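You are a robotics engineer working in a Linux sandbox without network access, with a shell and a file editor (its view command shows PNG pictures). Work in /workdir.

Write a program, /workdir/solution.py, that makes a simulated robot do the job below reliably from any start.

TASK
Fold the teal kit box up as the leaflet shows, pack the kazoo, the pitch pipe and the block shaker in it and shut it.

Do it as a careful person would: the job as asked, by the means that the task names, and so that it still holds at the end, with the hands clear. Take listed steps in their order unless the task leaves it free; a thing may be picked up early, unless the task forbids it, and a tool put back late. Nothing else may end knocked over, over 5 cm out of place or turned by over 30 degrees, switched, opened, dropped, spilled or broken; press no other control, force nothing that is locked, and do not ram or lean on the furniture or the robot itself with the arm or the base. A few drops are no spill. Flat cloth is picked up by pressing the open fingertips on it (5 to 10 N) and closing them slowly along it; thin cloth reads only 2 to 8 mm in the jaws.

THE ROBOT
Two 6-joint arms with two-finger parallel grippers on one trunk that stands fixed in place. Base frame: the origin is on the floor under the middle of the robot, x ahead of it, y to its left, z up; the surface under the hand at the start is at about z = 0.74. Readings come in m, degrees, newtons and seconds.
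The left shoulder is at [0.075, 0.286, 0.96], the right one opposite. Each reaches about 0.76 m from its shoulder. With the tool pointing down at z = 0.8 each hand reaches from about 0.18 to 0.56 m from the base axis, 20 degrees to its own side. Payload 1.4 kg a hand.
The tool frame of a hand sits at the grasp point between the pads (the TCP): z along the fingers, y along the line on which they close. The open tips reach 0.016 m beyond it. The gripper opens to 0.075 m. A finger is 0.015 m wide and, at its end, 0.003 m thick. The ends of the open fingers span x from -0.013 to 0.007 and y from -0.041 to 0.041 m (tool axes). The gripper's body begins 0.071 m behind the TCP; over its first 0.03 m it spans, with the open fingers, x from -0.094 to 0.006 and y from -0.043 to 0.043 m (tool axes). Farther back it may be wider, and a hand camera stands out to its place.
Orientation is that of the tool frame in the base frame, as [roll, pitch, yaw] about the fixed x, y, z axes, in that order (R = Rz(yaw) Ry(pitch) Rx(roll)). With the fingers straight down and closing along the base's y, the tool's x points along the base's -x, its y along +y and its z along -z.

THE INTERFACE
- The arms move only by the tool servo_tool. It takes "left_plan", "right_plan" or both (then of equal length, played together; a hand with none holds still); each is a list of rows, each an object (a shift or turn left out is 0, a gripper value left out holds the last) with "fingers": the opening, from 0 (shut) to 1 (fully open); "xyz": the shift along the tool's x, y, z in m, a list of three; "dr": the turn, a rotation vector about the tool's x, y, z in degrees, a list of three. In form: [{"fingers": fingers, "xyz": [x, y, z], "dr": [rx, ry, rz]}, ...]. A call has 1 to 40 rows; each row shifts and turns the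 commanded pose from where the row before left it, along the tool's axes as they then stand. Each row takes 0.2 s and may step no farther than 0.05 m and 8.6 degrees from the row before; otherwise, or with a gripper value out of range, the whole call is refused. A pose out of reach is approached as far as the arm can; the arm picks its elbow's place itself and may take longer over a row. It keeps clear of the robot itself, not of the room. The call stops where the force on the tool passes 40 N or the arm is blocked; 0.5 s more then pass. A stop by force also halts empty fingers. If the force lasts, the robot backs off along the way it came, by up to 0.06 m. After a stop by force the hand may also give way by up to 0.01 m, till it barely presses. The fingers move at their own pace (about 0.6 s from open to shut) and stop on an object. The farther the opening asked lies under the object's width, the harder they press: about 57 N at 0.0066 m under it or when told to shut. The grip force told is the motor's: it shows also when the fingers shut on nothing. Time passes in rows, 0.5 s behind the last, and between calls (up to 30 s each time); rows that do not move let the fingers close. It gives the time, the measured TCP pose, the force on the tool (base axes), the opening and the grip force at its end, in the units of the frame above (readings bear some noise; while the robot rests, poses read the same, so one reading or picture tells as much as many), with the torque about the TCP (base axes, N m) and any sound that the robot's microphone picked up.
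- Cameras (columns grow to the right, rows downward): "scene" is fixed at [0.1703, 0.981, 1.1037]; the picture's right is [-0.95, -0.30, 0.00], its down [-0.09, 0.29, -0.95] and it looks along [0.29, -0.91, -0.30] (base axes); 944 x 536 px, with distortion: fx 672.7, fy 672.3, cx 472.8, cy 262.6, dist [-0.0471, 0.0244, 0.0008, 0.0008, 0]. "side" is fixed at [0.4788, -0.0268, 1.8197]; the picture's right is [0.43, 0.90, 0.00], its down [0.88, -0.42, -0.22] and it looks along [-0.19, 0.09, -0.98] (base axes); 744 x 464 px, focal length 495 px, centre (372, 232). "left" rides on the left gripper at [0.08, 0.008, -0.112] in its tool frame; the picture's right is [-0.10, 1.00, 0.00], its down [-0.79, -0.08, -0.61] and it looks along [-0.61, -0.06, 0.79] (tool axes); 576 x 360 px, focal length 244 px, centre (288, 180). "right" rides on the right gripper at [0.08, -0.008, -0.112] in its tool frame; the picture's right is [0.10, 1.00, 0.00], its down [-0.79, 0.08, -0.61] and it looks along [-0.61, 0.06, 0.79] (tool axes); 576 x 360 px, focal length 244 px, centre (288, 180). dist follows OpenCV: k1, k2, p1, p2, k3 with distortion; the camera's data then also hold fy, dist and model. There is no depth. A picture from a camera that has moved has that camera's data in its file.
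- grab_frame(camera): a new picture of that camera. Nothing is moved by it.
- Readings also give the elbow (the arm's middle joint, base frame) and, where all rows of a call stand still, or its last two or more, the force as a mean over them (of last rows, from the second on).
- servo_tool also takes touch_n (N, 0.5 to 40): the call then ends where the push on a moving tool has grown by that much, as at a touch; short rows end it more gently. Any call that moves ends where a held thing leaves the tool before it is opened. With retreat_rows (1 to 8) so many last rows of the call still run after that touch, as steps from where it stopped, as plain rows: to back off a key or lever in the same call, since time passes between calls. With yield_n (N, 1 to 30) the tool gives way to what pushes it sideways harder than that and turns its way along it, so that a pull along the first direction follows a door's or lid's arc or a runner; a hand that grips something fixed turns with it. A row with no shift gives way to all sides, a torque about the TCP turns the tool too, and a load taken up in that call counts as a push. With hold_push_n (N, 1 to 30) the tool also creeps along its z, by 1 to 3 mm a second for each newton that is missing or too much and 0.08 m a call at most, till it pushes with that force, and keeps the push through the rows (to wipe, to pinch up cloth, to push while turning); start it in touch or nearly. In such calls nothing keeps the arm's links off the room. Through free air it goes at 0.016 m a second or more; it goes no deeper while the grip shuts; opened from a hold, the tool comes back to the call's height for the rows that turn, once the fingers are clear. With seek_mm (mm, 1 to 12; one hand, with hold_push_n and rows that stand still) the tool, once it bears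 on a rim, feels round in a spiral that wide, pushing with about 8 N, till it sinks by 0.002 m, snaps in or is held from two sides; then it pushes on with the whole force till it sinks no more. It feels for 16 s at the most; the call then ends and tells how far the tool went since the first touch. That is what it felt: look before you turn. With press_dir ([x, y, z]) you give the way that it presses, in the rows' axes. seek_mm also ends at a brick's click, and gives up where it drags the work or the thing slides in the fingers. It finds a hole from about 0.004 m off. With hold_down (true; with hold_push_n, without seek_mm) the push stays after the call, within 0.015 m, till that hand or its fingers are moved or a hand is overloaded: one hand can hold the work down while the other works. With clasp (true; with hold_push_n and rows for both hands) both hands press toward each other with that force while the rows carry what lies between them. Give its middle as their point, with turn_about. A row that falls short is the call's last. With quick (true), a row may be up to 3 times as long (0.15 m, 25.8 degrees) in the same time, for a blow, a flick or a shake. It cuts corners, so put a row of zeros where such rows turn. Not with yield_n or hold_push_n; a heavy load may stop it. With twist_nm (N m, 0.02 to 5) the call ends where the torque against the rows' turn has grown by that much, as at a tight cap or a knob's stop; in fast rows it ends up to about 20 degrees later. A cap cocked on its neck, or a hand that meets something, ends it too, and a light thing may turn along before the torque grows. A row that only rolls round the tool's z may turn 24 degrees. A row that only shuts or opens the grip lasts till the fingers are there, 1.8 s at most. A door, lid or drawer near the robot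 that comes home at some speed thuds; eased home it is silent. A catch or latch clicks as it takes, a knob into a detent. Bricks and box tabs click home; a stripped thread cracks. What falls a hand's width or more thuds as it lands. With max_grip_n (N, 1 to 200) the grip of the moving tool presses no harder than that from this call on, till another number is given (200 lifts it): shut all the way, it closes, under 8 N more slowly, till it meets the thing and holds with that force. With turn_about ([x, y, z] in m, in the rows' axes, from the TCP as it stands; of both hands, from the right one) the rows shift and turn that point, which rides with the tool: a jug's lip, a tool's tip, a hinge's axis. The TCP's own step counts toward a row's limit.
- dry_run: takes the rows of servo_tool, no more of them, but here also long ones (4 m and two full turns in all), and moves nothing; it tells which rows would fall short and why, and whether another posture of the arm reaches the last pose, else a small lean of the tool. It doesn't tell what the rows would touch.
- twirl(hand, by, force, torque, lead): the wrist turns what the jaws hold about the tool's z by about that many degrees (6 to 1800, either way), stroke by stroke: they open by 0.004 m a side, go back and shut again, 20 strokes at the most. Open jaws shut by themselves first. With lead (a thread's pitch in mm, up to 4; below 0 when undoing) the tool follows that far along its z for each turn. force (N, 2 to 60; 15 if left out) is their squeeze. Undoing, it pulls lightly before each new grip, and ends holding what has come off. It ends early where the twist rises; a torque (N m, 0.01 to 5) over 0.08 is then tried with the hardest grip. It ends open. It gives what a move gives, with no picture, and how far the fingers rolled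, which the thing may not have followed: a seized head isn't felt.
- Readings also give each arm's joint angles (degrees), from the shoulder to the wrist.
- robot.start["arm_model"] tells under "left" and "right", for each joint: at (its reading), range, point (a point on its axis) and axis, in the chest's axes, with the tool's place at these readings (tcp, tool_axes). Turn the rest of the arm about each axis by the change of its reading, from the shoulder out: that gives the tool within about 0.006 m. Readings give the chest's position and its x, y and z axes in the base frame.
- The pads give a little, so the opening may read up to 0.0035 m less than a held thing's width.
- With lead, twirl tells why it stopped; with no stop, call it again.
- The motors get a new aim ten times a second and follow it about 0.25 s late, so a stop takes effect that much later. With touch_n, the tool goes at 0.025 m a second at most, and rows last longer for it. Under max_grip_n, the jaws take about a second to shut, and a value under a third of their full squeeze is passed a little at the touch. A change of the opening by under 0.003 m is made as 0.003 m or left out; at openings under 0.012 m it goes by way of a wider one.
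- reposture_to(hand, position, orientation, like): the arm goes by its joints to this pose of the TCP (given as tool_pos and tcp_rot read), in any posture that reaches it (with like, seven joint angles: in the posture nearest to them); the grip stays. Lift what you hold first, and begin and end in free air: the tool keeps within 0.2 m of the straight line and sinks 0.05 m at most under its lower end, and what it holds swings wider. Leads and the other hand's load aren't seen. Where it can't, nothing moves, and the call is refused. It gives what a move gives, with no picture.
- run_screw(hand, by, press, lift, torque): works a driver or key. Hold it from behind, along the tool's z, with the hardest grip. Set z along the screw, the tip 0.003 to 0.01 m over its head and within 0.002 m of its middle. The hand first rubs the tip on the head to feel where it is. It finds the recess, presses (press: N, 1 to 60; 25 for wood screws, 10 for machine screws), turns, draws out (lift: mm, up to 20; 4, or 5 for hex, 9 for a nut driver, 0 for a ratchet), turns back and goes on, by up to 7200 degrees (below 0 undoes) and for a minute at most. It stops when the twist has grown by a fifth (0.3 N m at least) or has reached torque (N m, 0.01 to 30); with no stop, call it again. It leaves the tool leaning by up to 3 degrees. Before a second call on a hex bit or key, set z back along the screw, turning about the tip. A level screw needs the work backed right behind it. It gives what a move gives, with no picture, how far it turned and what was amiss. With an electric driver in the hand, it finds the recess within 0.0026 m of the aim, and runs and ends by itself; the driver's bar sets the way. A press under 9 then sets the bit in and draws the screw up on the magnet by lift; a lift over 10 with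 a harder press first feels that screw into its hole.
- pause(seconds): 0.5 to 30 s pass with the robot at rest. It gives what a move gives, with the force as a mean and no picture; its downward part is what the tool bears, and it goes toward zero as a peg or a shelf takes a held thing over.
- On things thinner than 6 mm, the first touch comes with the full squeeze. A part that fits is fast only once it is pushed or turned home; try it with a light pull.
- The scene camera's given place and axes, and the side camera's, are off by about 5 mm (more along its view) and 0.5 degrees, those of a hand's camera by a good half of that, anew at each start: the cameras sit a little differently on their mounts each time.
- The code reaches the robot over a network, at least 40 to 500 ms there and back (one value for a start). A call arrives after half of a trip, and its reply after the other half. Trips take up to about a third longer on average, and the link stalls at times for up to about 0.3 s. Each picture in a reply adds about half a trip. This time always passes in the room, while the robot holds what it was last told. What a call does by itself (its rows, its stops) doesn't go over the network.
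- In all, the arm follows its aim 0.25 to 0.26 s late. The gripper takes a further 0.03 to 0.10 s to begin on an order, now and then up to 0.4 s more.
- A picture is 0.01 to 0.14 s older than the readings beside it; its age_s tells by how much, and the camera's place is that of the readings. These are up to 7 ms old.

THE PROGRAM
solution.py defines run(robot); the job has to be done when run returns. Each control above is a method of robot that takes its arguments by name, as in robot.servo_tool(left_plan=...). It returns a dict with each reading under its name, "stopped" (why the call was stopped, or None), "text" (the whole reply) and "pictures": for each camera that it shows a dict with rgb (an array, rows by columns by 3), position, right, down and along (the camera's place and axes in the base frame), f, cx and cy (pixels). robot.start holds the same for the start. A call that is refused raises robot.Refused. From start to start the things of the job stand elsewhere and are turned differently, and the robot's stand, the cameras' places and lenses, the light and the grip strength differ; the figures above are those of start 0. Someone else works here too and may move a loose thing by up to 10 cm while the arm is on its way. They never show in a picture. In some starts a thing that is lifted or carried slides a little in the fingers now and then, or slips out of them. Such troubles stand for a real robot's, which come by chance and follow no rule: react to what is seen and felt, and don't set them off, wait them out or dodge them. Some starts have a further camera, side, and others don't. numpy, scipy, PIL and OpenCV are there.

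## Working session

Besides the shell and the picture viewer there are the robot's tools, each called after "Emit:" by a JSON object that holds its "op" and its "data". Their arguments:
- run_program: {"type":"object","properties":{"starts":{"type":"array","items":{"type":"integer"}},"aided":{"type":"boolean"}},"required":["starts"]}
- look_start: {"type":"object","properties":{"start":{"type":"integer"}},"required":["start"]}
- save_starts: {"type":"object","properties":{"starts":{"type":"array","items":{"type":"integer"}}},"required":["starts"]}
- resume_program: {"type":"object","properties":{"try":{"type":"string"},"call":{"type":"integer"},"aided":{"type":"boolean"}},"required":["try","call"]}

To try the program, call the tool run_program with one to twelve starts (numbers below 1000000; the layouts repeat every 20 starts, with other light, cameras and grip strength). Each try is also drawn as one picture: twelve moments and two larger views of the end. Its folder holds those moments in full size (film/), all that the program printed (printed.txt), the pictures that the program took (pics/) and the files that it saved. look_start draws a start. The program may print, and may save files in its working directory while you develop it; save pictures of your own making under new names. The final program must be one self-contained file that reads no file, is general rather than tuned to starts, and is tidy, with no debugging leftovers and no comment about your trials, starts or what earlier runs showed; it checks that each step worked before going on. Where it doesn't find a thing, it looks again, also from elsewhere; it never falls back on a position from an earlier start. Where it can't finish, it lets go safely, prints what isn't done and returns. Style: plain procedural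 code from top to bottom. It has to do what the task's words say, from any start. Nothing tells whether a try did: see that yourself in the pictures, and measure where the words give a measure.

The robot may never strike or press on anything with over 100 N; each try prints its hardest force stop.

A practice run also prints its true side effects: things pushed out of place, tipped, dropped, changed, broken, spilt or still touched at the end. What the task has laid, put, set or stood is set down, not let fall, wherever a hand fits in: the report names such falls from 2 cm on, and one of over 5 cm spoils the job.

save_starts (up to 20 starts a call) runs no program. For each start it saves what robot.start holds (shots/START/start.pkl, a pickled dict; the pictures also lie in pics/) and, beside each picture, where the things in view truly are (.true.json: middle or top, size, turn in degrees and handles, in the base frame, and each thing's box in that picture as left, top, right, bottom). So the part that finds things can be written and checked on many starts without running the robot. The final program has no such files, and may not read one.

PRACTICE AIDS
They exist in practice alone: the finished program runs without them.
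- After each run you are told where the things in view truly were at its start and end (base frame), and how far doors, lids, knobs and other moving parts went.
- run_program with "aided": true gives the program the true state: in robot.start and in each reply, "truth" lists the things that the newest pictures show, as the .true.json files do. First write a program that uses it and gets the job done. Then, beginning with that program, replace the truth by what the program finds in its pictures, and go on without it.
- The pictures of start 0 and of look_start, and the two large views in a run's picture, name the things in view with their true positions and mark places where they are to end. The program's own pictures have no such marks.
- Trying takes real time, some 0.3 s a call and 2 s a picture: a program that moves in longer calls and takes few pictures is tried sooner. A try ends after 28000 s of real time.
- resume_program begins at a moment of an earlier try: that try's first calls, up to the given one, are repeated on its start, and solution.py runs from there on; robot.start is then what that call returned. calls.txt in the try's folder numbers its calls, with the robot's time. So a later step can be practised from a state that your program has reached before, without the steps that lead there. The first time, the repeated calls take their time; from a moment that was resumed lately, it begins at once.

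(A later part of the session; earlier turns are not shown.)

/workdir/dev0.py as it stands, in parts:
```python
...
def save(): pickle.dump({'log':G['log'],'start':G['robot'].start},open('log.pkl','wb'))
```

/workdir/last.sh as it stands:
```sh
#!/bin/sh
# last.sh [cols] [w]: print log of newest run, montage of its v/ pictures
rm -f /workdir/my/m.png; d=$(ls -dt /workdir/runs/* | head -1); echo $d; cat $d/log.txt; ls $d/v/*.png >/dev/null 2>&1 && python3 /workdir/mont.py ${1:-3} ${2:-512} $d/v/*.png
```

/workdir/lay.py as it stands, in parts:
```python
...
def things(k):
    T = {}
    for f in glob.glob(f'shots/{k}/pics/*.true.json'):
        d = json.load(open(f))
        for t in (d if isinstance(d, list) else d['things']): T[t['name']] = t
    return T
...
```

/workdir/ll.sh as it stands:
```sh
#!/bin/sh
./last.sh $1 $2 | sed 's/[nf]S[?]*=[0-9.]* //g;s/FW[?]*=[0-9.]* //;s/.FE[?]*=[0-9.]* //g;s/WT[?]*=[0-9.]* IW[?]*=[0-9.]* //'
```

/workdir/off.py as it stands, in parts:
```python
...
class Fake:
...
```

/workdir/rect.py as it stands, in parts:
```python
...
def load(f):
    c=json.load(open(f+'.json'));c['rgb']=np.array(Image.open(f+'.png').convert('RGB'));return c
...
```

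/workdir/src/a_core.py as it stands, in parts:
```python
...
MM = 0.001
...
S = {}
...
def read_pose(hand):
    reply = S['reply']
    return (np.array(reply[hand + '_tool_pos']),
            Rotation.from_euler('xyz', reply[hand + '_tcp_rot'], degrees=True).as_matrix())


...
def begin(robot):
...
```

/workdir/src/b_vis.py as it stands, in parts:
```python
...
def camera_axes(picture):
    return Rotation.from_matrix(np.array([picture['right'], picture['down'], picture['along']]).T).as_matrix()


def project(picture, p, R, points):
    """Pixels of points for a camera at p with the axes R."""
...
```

Emit:
{"op": "resume_program", "data": {"try": "051_start13", "call": 548, "aided": true}}

```text
start 13: the program ran to its end; ended at 1579 s after 32 calls; force stops 0; side effects: none; picture: runs/052_start13/film.png
truly, at the start (base frame, m): teal kit box middle [0.365, 0.103, 0.741], turned -3.0 degrees; kazoo middle [0.323, -0.196, 0.753], turned 91.0 degrees; teal kit box inside top [0.365, 0.104, 0.743], turned -3.0 degrees; pitch pipe middle [0.555, -0.205, 0.749], turned 166.0 degrees; block shaker middle [0.412, -0.341, 0.755], turned -123.0 degrees; teal kit box left side middle [0.261, 0.108, 0.741], turned to 0.0 degrees (shut 90.0, open 0.0); teal kit box front wall middle [0.359, -0.007, 0.741], turned to -0.0 degrees (shut 90.0, open 0.0); teal kit box left front ear middle [0.255, -0.003, 0.741], turned to -0.0 degrees (shut 90.0, open 0.0); teal kit box wall top middle [0.357, -0.032, 0.741], turned to -0.0 degrees (shut 90.0, open 0.0); teal kit box inner wall middle [0.356, -0.058, 0.741], turned to 0.0 degrees (shut 90.0, open 0.0); teal kit box back wall middle [0.371, 0.212, 0.741], turned to -0.0 degrees (shut 90.0, open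 0.0); teal kit box right side middle [0.469, 0.097, 0.741], turned to 0.0 degrees (shut 90.0, open 0.0); teal kit box left back ear middle [0.267, 0.217, 0.741], turned to 0.0 degrees (shut 90.0, open 0.0); teal kit box right front ear middle [0.462, -0.015, 0.741], turned to -0.0 degrees (shut 90.0, open 0.0); teal kit box right back ear middle [0.475, 0.205, 0.741], turned to 0.0 degrees (shut 90.0, open 0.0); leaflet middle [0.61, 0.089, 0.873], turned -91.0 degrees
truly, at the end (base frame, m): teal kit box middle [0.375, 0.042, 0.741], turned 1.0 degrees; kazoo middle [0.323, -0.196, 0.753], turned 91.0 degrees; teal kit box inside top [0.375, 0.043, 0.743], turned 1.0 degrees; pitch pipe middle [0.555, -0.205, 0.749], turned 166.0 degrees; block shaker middle [0.412, -0.341, 0.755], turned -123.0 degrees; teal kit box wall top middle [0.376, -0.042, 0.787], turned to 81.4 degrees (shut 90.0, open 0.0); teal kit box inner wall middle [0.376, -0.038, 0.765], turned to 97.6 degrees (shut 90.0, open 0.0); teal kit box front wall middle [0.376, -0.045, 0.764], turned to 89.4 degrees (shut 90.0, open 0.0); teal kit box lid middle [0.375, 0.049, 0.783], turned to 95.0 degrees (shut 90.0, open 0.0); teal kit box lid flap middle [0.376, -0.033, 0.762], turned to 84.7 degrees (shut 90.0, open 0.0); teal kit box back wall middle [0.374, 0.129, 0.764], turned to 87.4 degrees (shut 90.0, open 0.0); teal kit box right back ear middle [0.43, 0.126, 0.764], turned to 89.6 degrees (shut 90.0, open 0.0); teal kit box left back ear middle [0.318, 0.125, 0.764], turned to 89.7 degrees (shut 90.0, open 0.0); teal kit box right lid wing middle [0.453, 0.047, 0.766], turned to 87.6 degrees (shut 90.0, open 0.0); teal kit box right side middle [0.457, 0.043, 0.764], turned to 89.6 degrees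 (shut 90.0, open 0.0); teal kit box left lid wing middle [0.299, 0.046, 0.766], turned to 92.4 degrees (shut 90.0, open 0.0)
truly, parts that move: teal kit box left side turns from 90 (shut) to 0 (open) degrees: 0 at the start, 0 to 89.6 on the way, 89.6 at the end; teal kit box front wall turns from 90 (shut) to 0 (open) degrees: -0 at the start, -0 to 90 on the way, 89.4 at the end; teal kit box left front ear turns from 90 (shut) to 0 (open) degrees: -0 at the start, -0 to -0 on the way, -0 at the end; teal kit box wall top turns from 90 (shut) to 0 (open) degrees: -0 at the start, -0 to 81.4 on the way, 81.4 at the end; teal kit box inner wall turns from 90 (shut) to 0 (open) degrees: 0 at the start, 0 to 97.6 on the way, 97.6 at the end; teal kit box back wall turns from 90 (shut) to 0 (open) degrees: -0 at the start, -0 to 90.7 on the way, 87.4 at the end; teal kit box right side turns from 90 (shut) to 0 (open) degrees: 0 at the start, 0 to 89.6 on the way, 89.6 at the end; teal kit box left back ear turns from 90 (shut) to 0 (open) degrees: 0 at the start, 0 to 157.5 on the way, 89.7 at the end
```

```bash
cd /workdir && ./ll.sh 3 520 | sed 's/.BE[?]*=[0-9.]* //g' | cut -c1-230
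```

```text
/workdir/runs/052_start13
[549] right off | BW=90.6 nW=93.1 LF=52.9 L=56.8 fW=86.4 | box [375.  39.   1.] z0 t0 | l [ 1.3 59.1 63. ] g63.4/0 F[ 0.2 -0.6  3.4] | r [   2.4 -135.4   90.4] g0.0/36 F[-1.3  0.2 -1.2]
[550] 66 | BW=90.6 nW=93.1 LF=52.9 L=61.4 fW=86.5 | box [375.  39.   1.] z0 t0 | l [ 0.7 56.4 60.3] g63.7/0 F[-2.   1.8  1.9] | r [   2.1 -135.9   90.3] g0.0/37 F[-0.1  0.3 -2. ]
[556] ready | BW=90.4 nW=93.1 LF=69.1 L=61.8 fW=86.4 | box [375.  39.   1.] z0 t0 | l [ 0.6 56.5 60.2] g63.4/0 F[-2.9  1.8  2.8] | r [ -0.1 -55.1 122.1] g49.6/0 F[ 0.3 -1.3  1.3]
[557] (62, 14, 45, 45) | BW=90.6 nW=93.1 LF=74.4 L=68.2 fW=86.7 | box [375.  39.   1.] z0 t0 | l [ 0.8 57.3 61.1] g63.4/0 F[1.6 0.2 3.1] | r [  0.3 -62.4 102.1] g44.8/0 F[ 0.3 -1.4  1.9]
[558] (66, 16, 50, 36) | BW=89.6 nW=93.1 LF=84.2 L=70.7 fW=86.7 | box [375.  39.   1.] z0 t0 | l [ 0.6 56.3 59.2] g63.7/0 F[-2.3  2.5  2.6] | r [  0.2 -62.9  93.9] g35.8/0 F[ 0.8 -1.4  2.6]
[559] (70, 19, 52, 28) | BW=86.4 nW=93.1 LF=92.7 L=74.7 fW=86.8 | box [375.  39.   1.] z0 t0 | l [ 0.5 58.  57.2] g63.7/0 F[-2.6  4.3  3.8] | r [  1.1 -61.2  85. ] g27.8/0 F[ 0.9 -2.2  0.6]
[560] (74, 20, 52, 26) | BW=85.7 nW=93.1 LF=93.1 L=79.5 fW=86.9 | box [375.  39.   1.] z0 t0 | l [ 0.5 57.5 55.2] g63.7/1 F[-3.   4.   2.4] | r [ -0.1 -62.6  75.3] g25.0/0 F[ 1.9 -2.4  0.7]
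[561] (78, 20, 50, 26) | BW=86.0 nW=93.0 LF=89.9 L=81.5 fW=87.0 | box [375.  39.   1.] z0 t0 | l [ 0.4 56.8 53.4] g63.7/0 F[-1.4  4.2  3.9] | r [  0.1 -64.4  69.5] g25.0/1 F[-1.6 -2.4  2.4]
[562] (82, 20, 48, 26) | BW=86.3 nW=92.8 LF=90.4 L=83.9 fW=87.1 | box [375.  39.   1.] z0 t0 | l [ 0.2 55.9 51.4] g63.7/0 F[-3.2  2.7  3.4] | r [  0.5 -64.7  62.3] g25.0/0 F[-3.4 -1.5  1.6]
[565] (83, 20, 35, 26) | BW=86.4 nW=92.7 LF=90.4 L=85.0 fW=87.1 | box [375.  39.   1.] z0 t0 | l [-0.3 55.6 50.8] g63.7/0 F[-3.5  3.3  2.1] | r [  1.4 -66.   61. ] g25.0/0 F[ 1.  -0.7  0.4]
[566] (84, 20, 20, 26) | BW=86.5 nW=92.7 LF=90.3 L=85.3 fW=87.1 | box [375.  39.   1.] z0 t0 | l [-0.1 55.5 50.4] g63.7/0 F[-2.9  2.9  2.6] | r [  0.9 -68.3  62.3] g25.0/0 F[-3.4 -2.2  0.9]
[567] (85, 20, 10, 26) | BW=86.6 nW=92.7 LF=90.2 L=86.5 fW=87.2 | box [375.  39.   1.] z0 t0 | l [ 0.1 55.1 49.8] g63.7/0 F[-3.   3.6  2. ] | r [  1.1 -69.8  61.3] g25.0/0 F[-2.8 -2.4  0.7]
[568] shut | BW=86.7 nW=92.7 LF=89.7 L=87.8 fW=87.2 | box [375.  40.   1.] z0 t0 | l [-0.6 56.3 49.4] g63.7/1 F[-2.9  3.4  2.6] | r [ -0.7 -68.6  61.4] g2.2/1 F[-3.6 -3.5  0.1]
[569] down 88 | BW=87.1 nW=92.4 LF=87.7 L=91.6 fW=87.4 | box [375.  40.   1.] z0 t0 | l [-0.5 56.  49.2] g63.7/0 F[-3.   3.6  2.2] | r [ -1.1 -69.7  49.5] g2.2/0 F[ 2.5 -1.   2.5]
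[570] down 91 | BW=87.4 nW=92.4 LF=85.6 L=94.1 fW=87.6 | box [375.  40.   1.] z0 t0 | l [-0.6 55.4 48. ] g63.7/0 F[-2.9  3.8  2.9] | r [ -1.4 -70.2  41.4] g2.2/1 F[ 0.1 -1.7  2.9]
[571] down 92 | BW=87.5 nW=92.4 LF=84.9 L=94.8 fW=87.6 | box [375.  40.   1.] z0 t0 | l [-0.7 55.4 47.3] g63.7/0 F[-2.   2.1  3.7] | r [ -1.2 -70.   39.2] g2.2/2 F[ 0.6 -1.   3.4]
== state down after call 572
[573] waited | BW=87.5 nW=92.4 LF=84.8 L=94.9 fW=87.6 | box [375.  40.   1.] z0 t0 | l [-0.7 55.4 47.3] g63.7/1 F[-2.3  3.5  3.2] | r [ -1.2 -70.   39.2] g2.2/1 F[ 1.2 -0.4  3. ]
[575] left off | BW=87.4 nW=92.4 LF=84.7 L=95.0 fW=87.6 | box [375.  42.   1.] z0 t0 | l [  0.1  57.6 130. ] g71.7/0 F[-1.4  0.7 -1.6] | r [ -0.8 -68.7  39.3] g2.2/0 F[ 1.  -0.1  2. ]
[576] up | BW=87.4 nW=92.4 LF=84.7 L=95.0 fW=87.6 | box [375.  42.   1.] z0 t0 | r [  2.5 -60.6 119.4] g2.2/0 F[-1.7 -0.1 -1.2]
[577] end | BW=87.4 nW=92.4 LF=84.7 L=95.0 fW=87.6 | box [375.  42.   1.] z0 t0
[578] end | BW=87.4 nW=92.4 LF=84.7 L=95.0 fW=87.6 | box [375.  42.   1.] z0 t0
[580] end | BW=87.4 nW=92.4 LF=84.7 L=95.0 fW=87.6 | box [375.  42.   1.] z0 t0
```

View /workdir/my/m.png

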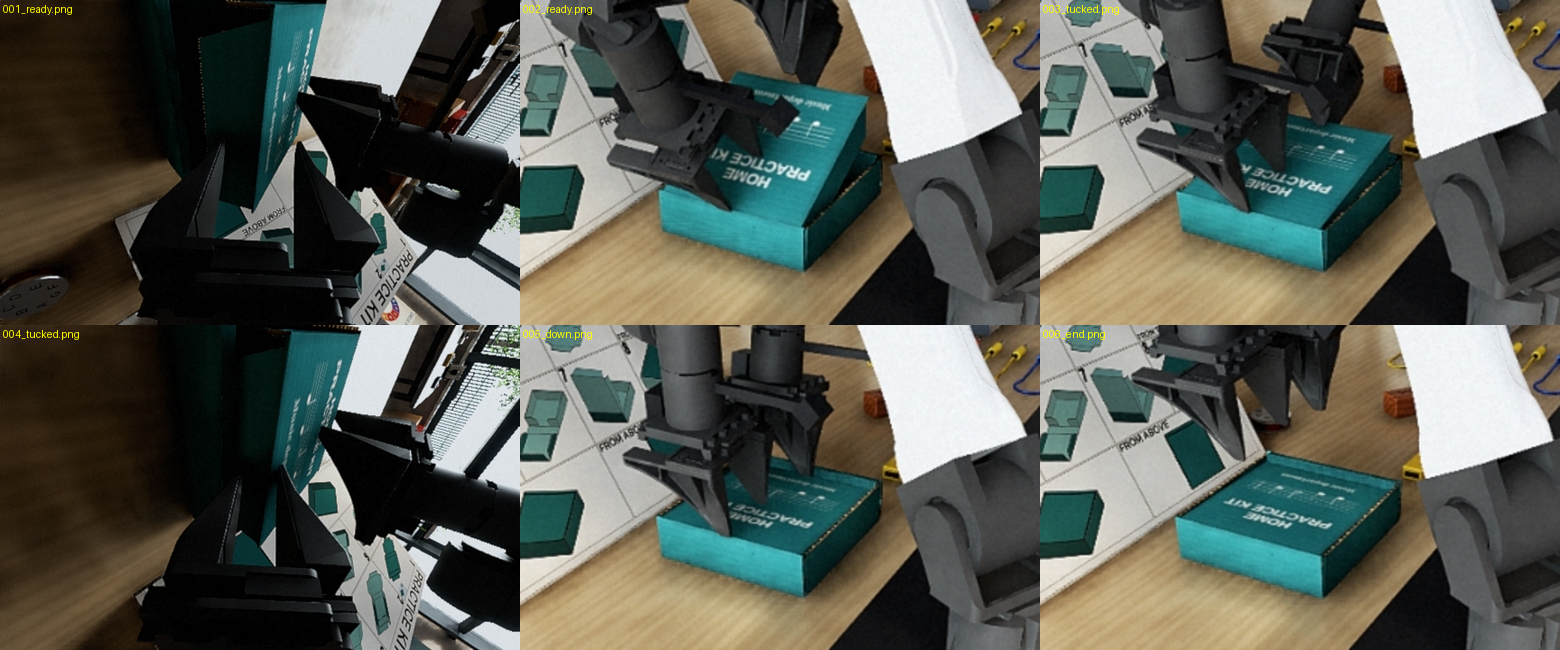

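```bash
cd /workdir && cp exp.py exp052.py
for d in runs/*; do n=$(ls $d/pics/*_left.png $d/pics/*_right.png 2>/dev/null | wc -l); echo -n "$(basename $d):$n "; done; echo; cat mont.py off.py lay.py top.py; python3 - <<'EOF'
import pickle
for k in range(20):
    s=pickle.load(open(f'/workdir/shots/{k}/start.pkl','rb'))
    c=s['pictures']['scene']
    print(k, [round(v,2) for v in c['position']], [round(v,2) for v in c['along']], round(c['f']), c['rgb'].shape, 'side' in s['pictures'] and [round(v,2) for v in s['pictures']['side']['position']], round(s['pictures']['left']['f']), s['pictures']['left']['rgb'].shape)
EOF
```

```text
002_start0:8 003_start11:34 003_start13:33 003_start9:29 004_start0:2 005_start13:7 006_start13:7 007_start13:11 008_start13:2 009_start13:5 010_start13:6 011_start13:6 012_start13:8 013_start13:0 014_start13:4 015_start13:4 016_start13:14 017_start13:1 018_start13:18 019_start13:10 020_start13:18 021_start13:6 022_start13:4 023_start13:10 024_start13:9 025_start13:7 026_start13:11 027_start13:9 028_start13:7 029_start13:5 030_start13:0 031_start13:2 032_start13:1 033_start13:10 034_start13:7 035_start13:2 036_start13:9 037_start13:17 038_start13:11 039_start13:20 040_start13:3 041_start13:4 042_start13:3 043_start13:3 044_start13:1 045_start13:0 046_start13:1 047_start13:3 048_start13:3 049_start13:6 050_start13:9 051_start13:3 052_start13:2 
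import sys,glob
from PIL import Image,ImageDraw
def mont(files,out,cols=3,w=576,crop=None):
    ims=[]
    for f in files:
        im=Image.open(f).convert('RGB')
        if crop: im=im.crop(crop)
        im=im.resize((w,int(im.height*w/im.width)),Image.LANCZOS)
        ImageDraw.Draw(im).text((3,3),f.split('/')[-1],fill=(255,255,0))
        ims.append(im)
    h=max(i.height for i in ims)
    W=Image.new('RGB',(w*cols,h*((len(ims)+cols-1)//cols)))
    for k,i in enumerate(ims):W.paste(i,((k%cols)*w,(k//cols)*h))
    W.save(out)
if __name__=='__main__':
    a=sys.argv[1:];crop=None
    if a[0].startswith('crop='):crop=tuple(map(int,a.pop(0)[5:].split(',')))
    mont(a[2:],'/workdir/my/m.png',int(a[0]),int(a[1]),crop)
# offline helper: loads the dev build without a robot
import pickle,numpy as np
exec(''.join(open(f).read() for f in sorted(__import__('glob').glob('/workdir/src/*.py'))))
class Fake:
    def __init__(s,n): s.start=pickle.load(open(f'/workdir/shots/{n}/start.pkl','rb'))
import json, glob, numpy as np, cv2
import solution as s
def things(k):
    T = {}
    for f in glob.glob(f'shots/{k}/pics/*.true.json'):
        d = json.load(open(f))
        for t in (d if isinstance(d, list) else d['things']): T[t['name']] = t
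    return T
if __name__ == '__main__':
    W, H, sc = 400, 330, 310
    big = np.full((4 * H, 5 * W, 3), 255, np.uint8)
    for k in range(20):
        T = things(k); im = big[k // 5 * H:(k // 5 + 1) * H, k % 5 * W:(k % 5 + 1) * W]
        px = lambda p: np.array([W / 2 - p[1] * sc, H - 10 - p[0] * sc]).astype(int)
        def poly(P, c): cv2.polylines(im, [np.array([px(p) for p in P], np.int32)], True, c, 1, cv2.LINE_AA)
        b = T['teal kit box']; R = s.turn([0, 0, b['yaw']])[:2, :2]; o = np.array(b['centre'][:2])
        for n, p in s.PANELS.items(): poly(np.array(p[3]) / 1000 @ R.T + o, (128, 128, 0))
        for n, t in T.items():
            if 'kit box' in n or 'size' not in t: continue
            Q = s.turn([0, 0, t['yaw']])[:2, :2]; h = np.array(t['size'][:2]) / 2
            poly(np.array([[-1, -1], [1, -1], [1, 1], [-1, 1]]) * h @ Q.T + t['centre'][:2], (0, 0, 200) if n in ('kazoo', 'pitch pipe', 'block shaker') else (90, 90, 90))
        for sg in (1, -1):
            cv2.circle(im, tuple(int(v) for v in px((0.06, sg * 0.3))), 8, (0, 0, 0), -1); cv2.circle(im, tuple(int(v) for v in px((0.06, sg * 0.3))), int(0.5 * sc), (200, 200, 200), 1)
        poly([(0.13, 0.38), (0.13, -0.38), (0, -0.38), (0, 0.38)], (0, 0, 0))
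        cv2.putText(im, str(k), (5, 20), 0, 0.6, (0, 0, 0)); cv2.rectangle(im, (0, 0), (W - 1, H - 1), (0, 0, 0))
        l = T.get('leaflet', {'centre': [0, 0], 'yaw': 0}); lb = (np.array(l['centre'][:2]) - o) @ R
        print(k, (o * 1000).round(), b['yaw'], 'leaflet in box', (lb * 1000).round(), round(l['yaw'] - b['yaw'] + 90), [(n[:3], ((np.array(T[n]['centre'][:2]) - o) @ R * 1000).round().astype(int).tolist()) for n in ('kazoo', 'pitch pipe', 'block shaker') if n in T])
    cv2.imwrite('my/lay.png', big)
import pickle, numpy as np, cv2, sys
import solution as s
from lay import things
W, H, sc = 500, 380, 0.42   # px per mm
tiles = []
for k in range(20):
    st = pickle.load(open(f'shots/{k}/start.pkl', 'rb')); b = things(k)['teal kit box']; R = s.turn([0, 0, b['yaw']]); o = np.array([*b['centre'][:2], 0.74])
    u, v = np.meshgrid(np.arange(W), np.arange(H)); P = np.stack([(H * 0.55 - v) / sc, (W / 2 - u) / sc, 0 * u], -1) / 1000 @ R.T + o
    out = np.zeros((H, W, 3), np.uint8)
    for cam in ('right', 'left', 'scene', 'side'):
        if cam not in st['pictures'] or cam in ('left', 'right'): continue
        c = st['pictures'][cam]; uv = s.project(c, np.array(c['position']), s.camera_axes(c), P).astype(np.float32)
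        im = cv2.remap(c['rgb'], uv[..., 0], uv[..., 1], cv2.INTER_LINEAR); ok = (uv[..., 0] > 0) & (uv[..., 1] > 0) & (uv[..., 0] < c['rgb'].shape[1]) & (uv[..., 1] < c['rgb'].shape[0]) & ((P - c['position']) @ np.array(c['along']) > 0.05)
        out[ok] = im[ok]
    out = (255 * (out / 255) ** 0.7).astype(np.uint8)
    px = lambda p: (int(W / 2 - p[1] * sc), int(H * .55 - p[0] * sc))
    for x in range(-300, 400, 100):
        for y in range(-500, 600, 100): cv2.circle(out, px((x, y)), 1, (255, 255, 0), -1)
    for sg in (1, -1): cv2.circle(out, px((np.array([.06, sg * .3, .74]) - o) @ R * 1000), 6, (255, 0, 0), -1)
    cv2.putText(out, str(k), (5, 20), 0, 0.7, (255, 255, 255), 2); tiles.append(out)
cv2.imwrite('my/top.png', np.vstack([np.hstack(tiles[i:i + 4]) for i in range(0, 20, 4)])[..., ::-1])
0 [np.float64(0.17), np.float64(0.98), np.float64(1.1)] [np.float64(0.29), np.float64(-0.91), np.float64(-0.3)] 673 (536, 944, 3) [np.float64(0.48), np.float64(-0.03), np.float64(1.82)] 244 (360, 576, 3)
1 [np.float64(0.01), np.float64(-0.04), np.float64(1.48)] [np.float64(0.37), np.float64(-0.29), np.float64(-0.88)] 336 (536, 944, 3) [np.float64(0.33), np.float64(-0.1), np.float64(1.8)] 244 (360, 576, 3)
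2 [np.float64(0.05), np.float64(1.23), np.float64(1.34)] [np.float64(0.28), np.float64(-0.86), np.float64(-0.42)] 692 (536, 944, 3) [np.float64(0.58), np.float64(0.31), np.float64(1.73)] 244 (360, 576, 3)
3 [np.float64(0.42), np.float64(-1.12), np.float64(1.15)] [np.float64(-0.15), np.float64(0.96), np.float64(-0.24)] 692 (536, 944, 3) [np.float64(-0.08), np.float64(0.72), np.float64(1.43)] 244 (360, 576, 3)
4 [np.float64(0.25), np.float64(0.88), np.float64(1.07)] [np.float64(0.17), np.float64(-0.94), np.float64(-0.28)] 621 (536, 944, 3) [np.float64(0.17), np.float64(-0.22), np.float64(1.75)] 244 (360, 576, 3)
5 [np.float64(1.12), np.float64(-0.76), np.float64(1.26)] [np.float64(-0.62), np.float64(0.69), np.float64(-0.37)] 692 (536, 944, 3) [np.float64(-0.12), np.float64(0.77), np.float64(1.45)] 244 (360, 576, 3)
6 [np.float64(0.06), np.float64(0.87), np.float64(1.19)] [np.float64(0.47), np.float64(-0.77), np.float64(-0.44)] 566 (536, 944, 3) [np.float64(0.69), np.float64(0.38), np.float64(1.73)] 244 (360, 576, 3)
7 [np.float64(0.02), np.float64(0.9), np.float64(1.23)] [np.float64(0.35), np.float64(-0.82), np.float64(-0.44)] 624 (536, 944, 3) [np.float64(0.12), np.float64(0.03), np.float64(1.8)] 244 (360, 576, 3)
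8 [np.float64(-0.01), np.float64(0.96), np.float64(1.14)] [np.float64(0.4), np.float64(-0.85), np.float64(-0.33)] 692 (536, 944, 3) [np.float64(0.18), np.float64(0.31), np.float64(1.78)] 244 (360, 576, 3)
9 [np.float64(0.17), np.float64(0.78), np.float64(1.15)] [np.float64(0.2), np.float64(-0.92), np.float64(-0.33)] 692 (536, 944, 3) [np.float64(0.1), np.float64(-0.07), np.float64(1.79)] 244 (360, 576, 3)
10 [np.float64(0.04), np.float64(1.38), np.float64(1.11)] [np.float64(0.25), np.float64(-0.94), np.float64(-0.21)] 692 (536, 944, 3) [np.float64(0.11), np.float64(0.02), np.float64(1.87)] 244 (360, 576, 3)
11 [np.float64(0.26), np.float64(-0.84), np.float64(1.22)] [np.float64(-0.01), np.float64(0.9), np.float64(-0.43)] 651 (536, 944, 3) [np.float64(-0.03), np.float64(-0.11), np.float64(2.12)] 244 (360, 576, 3)
12 [np.float64(0.22), np.float64(1.02), np.float64(1.12)] [np.float64(0.21), np.float64(-0.91), np.float64(-0.36)] 591 (536, 944, 3) [np.float64(-0.07), np.float64(-0.11), np.float64(2.09)] 244 (360, 576, 3)
13 [np.float64(-0.06), np.float64(0.77), np.float64(1.22)] [np.float64(0.42), np.float64(-0.78), np.float64(-0.46)] 620 (536, 944, 3) [np.float64(0.19), np.float64(-0.24), np.float64(2.12)] 244 (360, 576, 3)
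14 [np.float64(0.19), np.float64(1.02), np.float64(1.13)] [np.float64(0.23), np.float64(-0.9), np.float64(-0.37)] 592 (536, 944, 3) [np.float64(-0.03), np.float64(-0.17), np.float64(2.19)] 244 (360, 576, 3)
15 [np.float64(0.04), np.float64(0.9), np.float64(1.21)] [np.float64(0.27), np.float64(-0.85), np.float64(-0.45)] 595 (536, 944, 3) [np.float64(0.68), np.float64(0.26), np.float64(2.08)] 244 (360, 576, 3)
16 [np.float64(0.83), np.float64(-0.52), np.float64(1.18)] [np.float64(-0.65), np.float64(0.64), np.float64(-0.41)] 634 (536, 944, 3) [np.float64(-0.03), np.float64(0.86), np.float64(1.18)] 244 (360, 576, 3)
17 [np.float64(0.53), np.float64(0.91), np.float64(1.07)] [np.float64(-0.24), np.float64(-0.93), np.float64(-0.28)] 636 (536, 944, 3) [np.float64(0.13), np.float64(0.73), np.float64(1.48)] 244 (360, 576, 3)
18 [np.float64(0.21), np.float64(-0.78), np.float64(1.15)] [np.float64(0.17), np.float64(0.91), np.float64(-0.39)] 692 (536, 944, 3) [np.float64(0.75), np.float64(-0.09), np.float64(2.07)] 244 (360, 576, 3)
19 [np.float64(-0.05), np.float64(1.22), np.float64(1.18)] [np.float64(0.42), np.float64(-0.87), np.float64(-0.26)] 692 (536, 944, 3) [np.float64(0.25), np.float64(0.3), np.float64(1.8)] 244 (360, 576, 3)
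```

```bash
cd /workdir && python3 mont.py 4 480 $(ls runs/020_start13/pics/*_left.png | sed -n '2p;5p;10p') $(ls runs/022_start13/pics/*_{left,right}.png 2>/dev/null| sed -n '1p;3p') $(ls runs/023_start13/pics/*_right.png | sed -n '1p;6p') $(ls runs/033_start13/pics/*_{left,right}.png 2>/dev/null| sed -n '1p;5p') $(ls runs/039_start13/pics/*_left.png | sed -n '1p;8p;16p') $(ls runs/050_start13/pics/*_left.png | sed -n '1p;3p;6p;8p')
```

```text
ls: cannot access 'runs/023_start13/pics/*_right.png': No such file or directory
```

View /workdir/my/m.png

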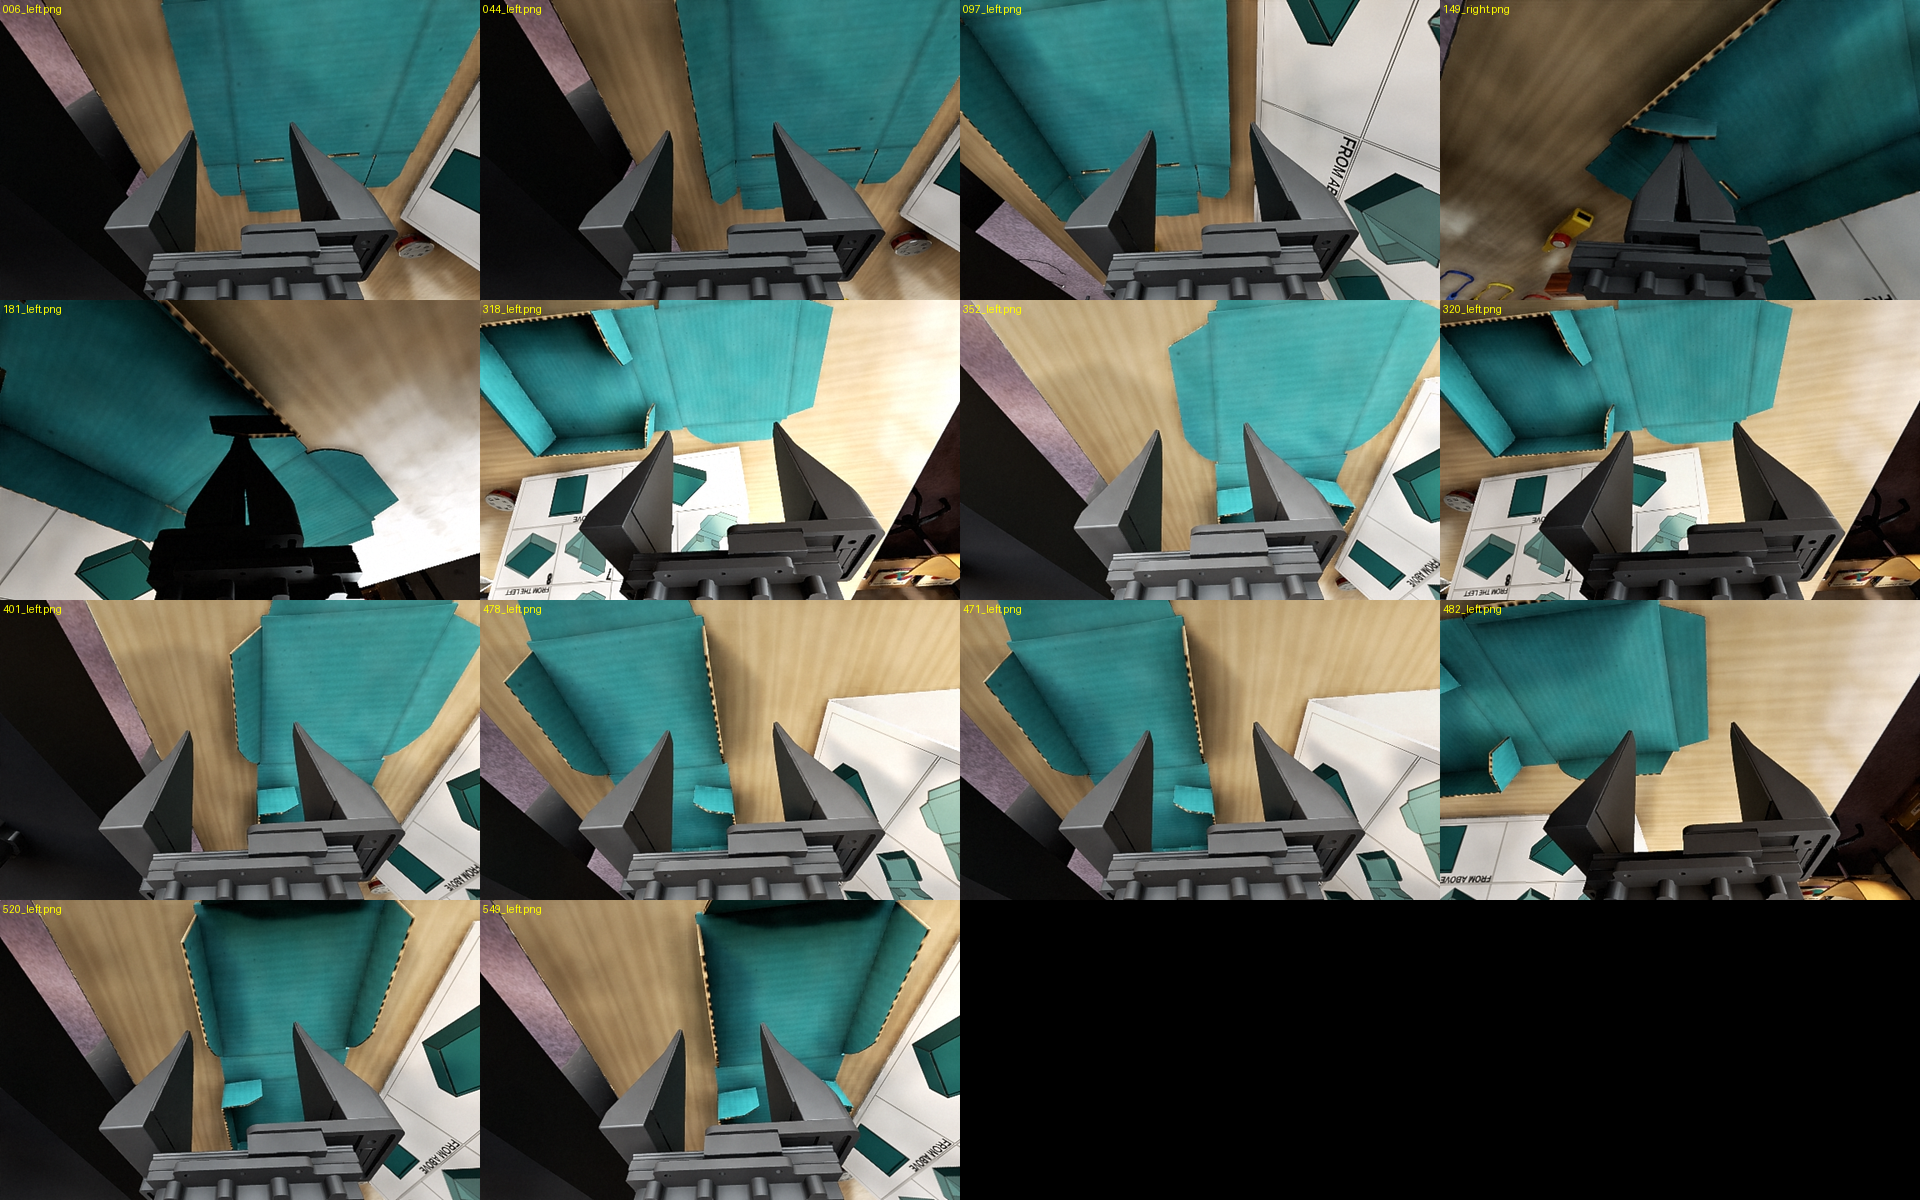

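```bash
cd /workdir && cat > /tmp/g.py <<'EOF'
exec(open('/workdir/off.py').read())
import json,glob
begin(Fake(13))
def load(f):
    j=json.load(open(f[:-4]+'.json')); j['rgb']=np.array(Image.open(f).convert('RGB')); return j
def grip_mask(pic,mount,gap):
    m=np.zeros(pic['rgb'].shape[:2],np.uint8); h=gap/2
    finger=np.array([(7,h,17),(7,h+4,17),(-13,h,17),(7,h+26,-47),(7,h+26,-62),(-60,h,-60),(7,h,-62)])
    body=np.array([(x,y,z) for x in (-60,8) for y in (-44,44) for z in (-58,-90)])
    for part in (finger,finger*[1,-1,1],body):
        px=project(pic,*mount,part*MM); cv2.fillConvexPoly(m,cv2.convexHull(px.astype(np.int32)),1)
    return m
ims=[]
for f,gap,hand in [('runs/050_start13/pics/520_left.png',75,'left'),('runs/033_start13/pics/352_left.png',75,'left'),(glob.glob('runs/022_start13/pics/149_right.png')[0],0,'right'),('shots/3/pics/000_right.png',75,'right')]:
    if not os.path.exists(f): f=glob.glob('runs/*/pics/'+f.split('/')[-1])[0]
    pic=load(f); pic.setdefault('cx',288); pic.setdefault('cy',180)
    st=S['reply']; c=st['pictures'][hand]; p,R=read_pose(hand); mount=(R.T@(c['position']-p),R.T@camera_axes(c)); pic.update(f=c['f'],cx=c['cx'],cy=c['cy'])
    m=grip_mask(pic,mount,gap); im=cv2.resize((255*(pic['rgb']/255)**.6).astype(np.uint8),None,fx=1.5,fy=1.5)
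    cs,_=cv2.findContours(m,cv2.RETR_LIST,cv2.CHAIN_APPROX_SIMPLE); cv2.polylines(im,[(c*1.5).astype(np.int32) for c in cs],True,(255,0,0),1); ims.append(im)
Image.fromarray(np.vstack([np.hstack(ims[:2]),np.hstack(ims[2:])])).save('my/m.png')
import lay
for n in ('kazoo','pitch pipe','block shaker','leaflet'):
    print(n,[ (np.array(lay.things(k)[n]['size'])*1000).round().astype(int).tolist() for k in range(20) if n in lay.things(k) and 'size' in lay.things(k)[n]])
print(lay.things(0)['kazoo'])
EOF
python3 /tmp/g.py
```

```text
kazoo [[110, 26, 26], [110, 26, 26], [110, 26, 26], [110, 26, 26], [110, 26, 26], [110, 26, 26], [110, 26, 26], [110, 26, 26], [110, 26, 26], [110, 26, 26], [110, 26, 26], [110, 26, 26], [110, 26, 26], [110, 26, 26], [110, 26, 26], [110, 26, 26], [110, 26, 26], [110, 26, 26], [110, 26, 26], [110, 26, 26]]
pitch pipe [[54, 54, 18], [54, 54, 18], [54, 54, 18], [54, 54, 18], [54, 54, 18], [54, 54, 18], [54, 54, 18], [54, 54, 18], [54, 54, 18], [54, 54, 18], [54, 54, 18], [54, 54, 18], [54, 54, 18], [54, 54, 18], [54, 54, 18], [54, 54, 18], [54, 54, 18], [54, 54, 18], [54, 54, 18], [54, 54, 18]]
block shaker [[70, 34, 30], [70, 34, 30], [70, 34, 30], [70, 34, 30], [70, 34, 30], [70, 34, 30], [70, 34, 30], [70, 34, 30], [70, 34, 30], [70, 34, 30], [70, 34, 30], [70, 34, 30], [70, 34, 30], [70, 34, 30], [70, 34, 30], [70, 34, 30], [70, 34, 30], [70, 34, 30], [70, 34, 30], [70, 34, 30]]
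leaflet [[420, 193, 265], [420, 193, 265], [420, 193, 265]]
{'name': 'kazoo', 'centre': [0.48, -0.272, 0.753], 'size': [0.11, 0.026, 0.026], 'yaw': -97.0, 'tilt': 0, 'foot_top_z': [0.74, 0.766], 'box': [112, 199, 170, 216]}
```

View /workdir/my/m.png

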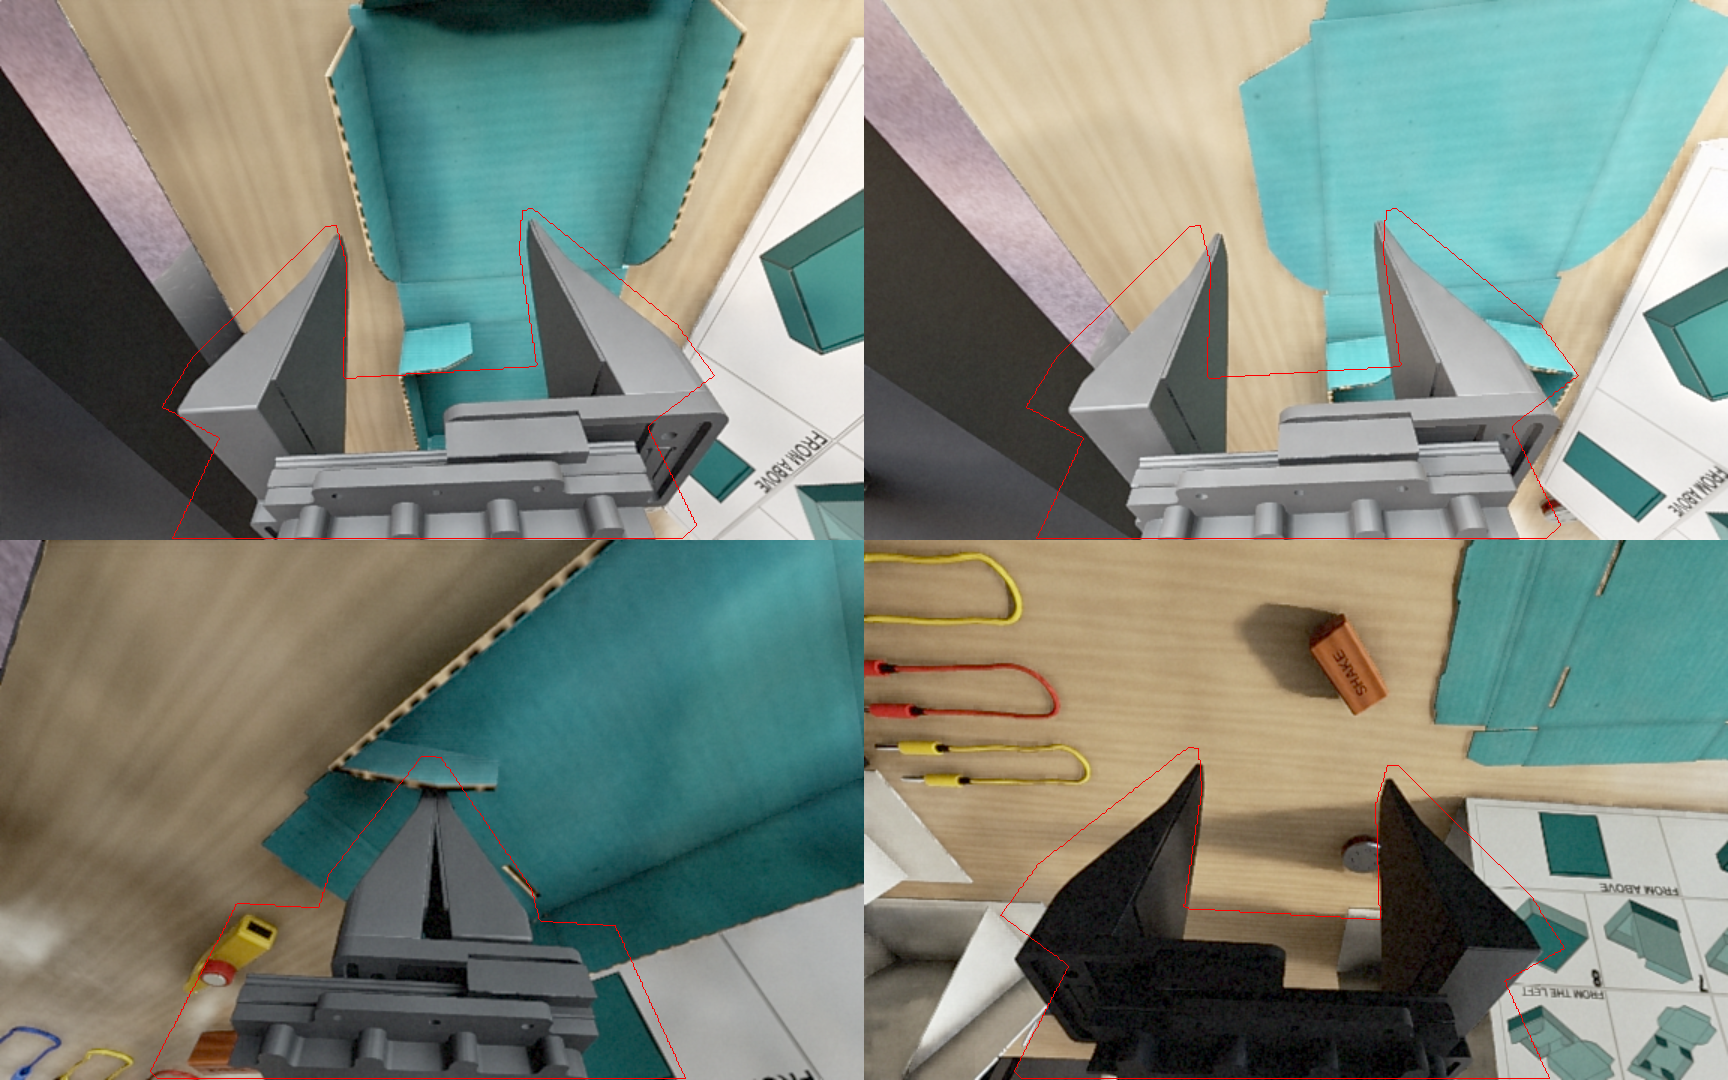

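```bash
cd /workdir && cat > /tmp/i.py <<'EOF'
import json,glob,numpy as np
from PIL import Image,ImageDraw
W=Image.new('RGB',(15*110,4*110*2))
for k in range(20):
  for row,cams in enumerate((('right','left'),('side','scene'))):
    for j,n in enumerate(('kazoo','pitch pipe','block shaker')):
        for cam in cams:
            f=f'shots/{k}/pics/000_{cam}.true.json'
            d=json.load(open(f)); d=d if isinstance(d,list) else d['things']
            t=[t for t in d if t['name']==n]
            if t:
                l,tp,r,b=t[0]['box']; c=((l+r)/2,(tp+b)/2); h=max(r-l,b-tp)*0.8+4
                im=Image.open(f.replace('.true.json','.png')).convert('RGB').crop((int(c[0]-h),int(c[1]-h),int(c[0]+h),int(c[1]+h))).resize((110,110),Image.BICUBIC)
                ImageDraw.Draw(im).text((2,2),f'{k}{cam[:2]}',fill=(0,255,255)); W.paste(im,((k%5*3+j)*110,(k//5*2+row)*110)); break
W.save('my/m.png')
import sys; sys.path.insert(0,'/workdir'); import lay
for k in range(20):
    T=lay.things(k); b=T['teal kit box']
    print(k,[int(b['centre'][0]*1000),int(b['centre'][1]*1000),int(b['yaw'])],*[(n[:3],int(T[n]['centre'][0]*1000),int(T[n]['centre'][1]*1000),int(T[n]['yaw'])) for n in ('kazoo','pitch pipe','block shaker')])
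EOF
python3 /tmp/i.py
```

```text
Traceback (most recent call last):
  File "/tmp/i.py", line 12, in <module>
    l,tp,r,b=t[0]['box']; c=((l+r)/2,(tp+b)/2); h=max(r-l,b-tp)*0.8+4
             ~~~~^^^^^^^
KeyError: 'box'
```

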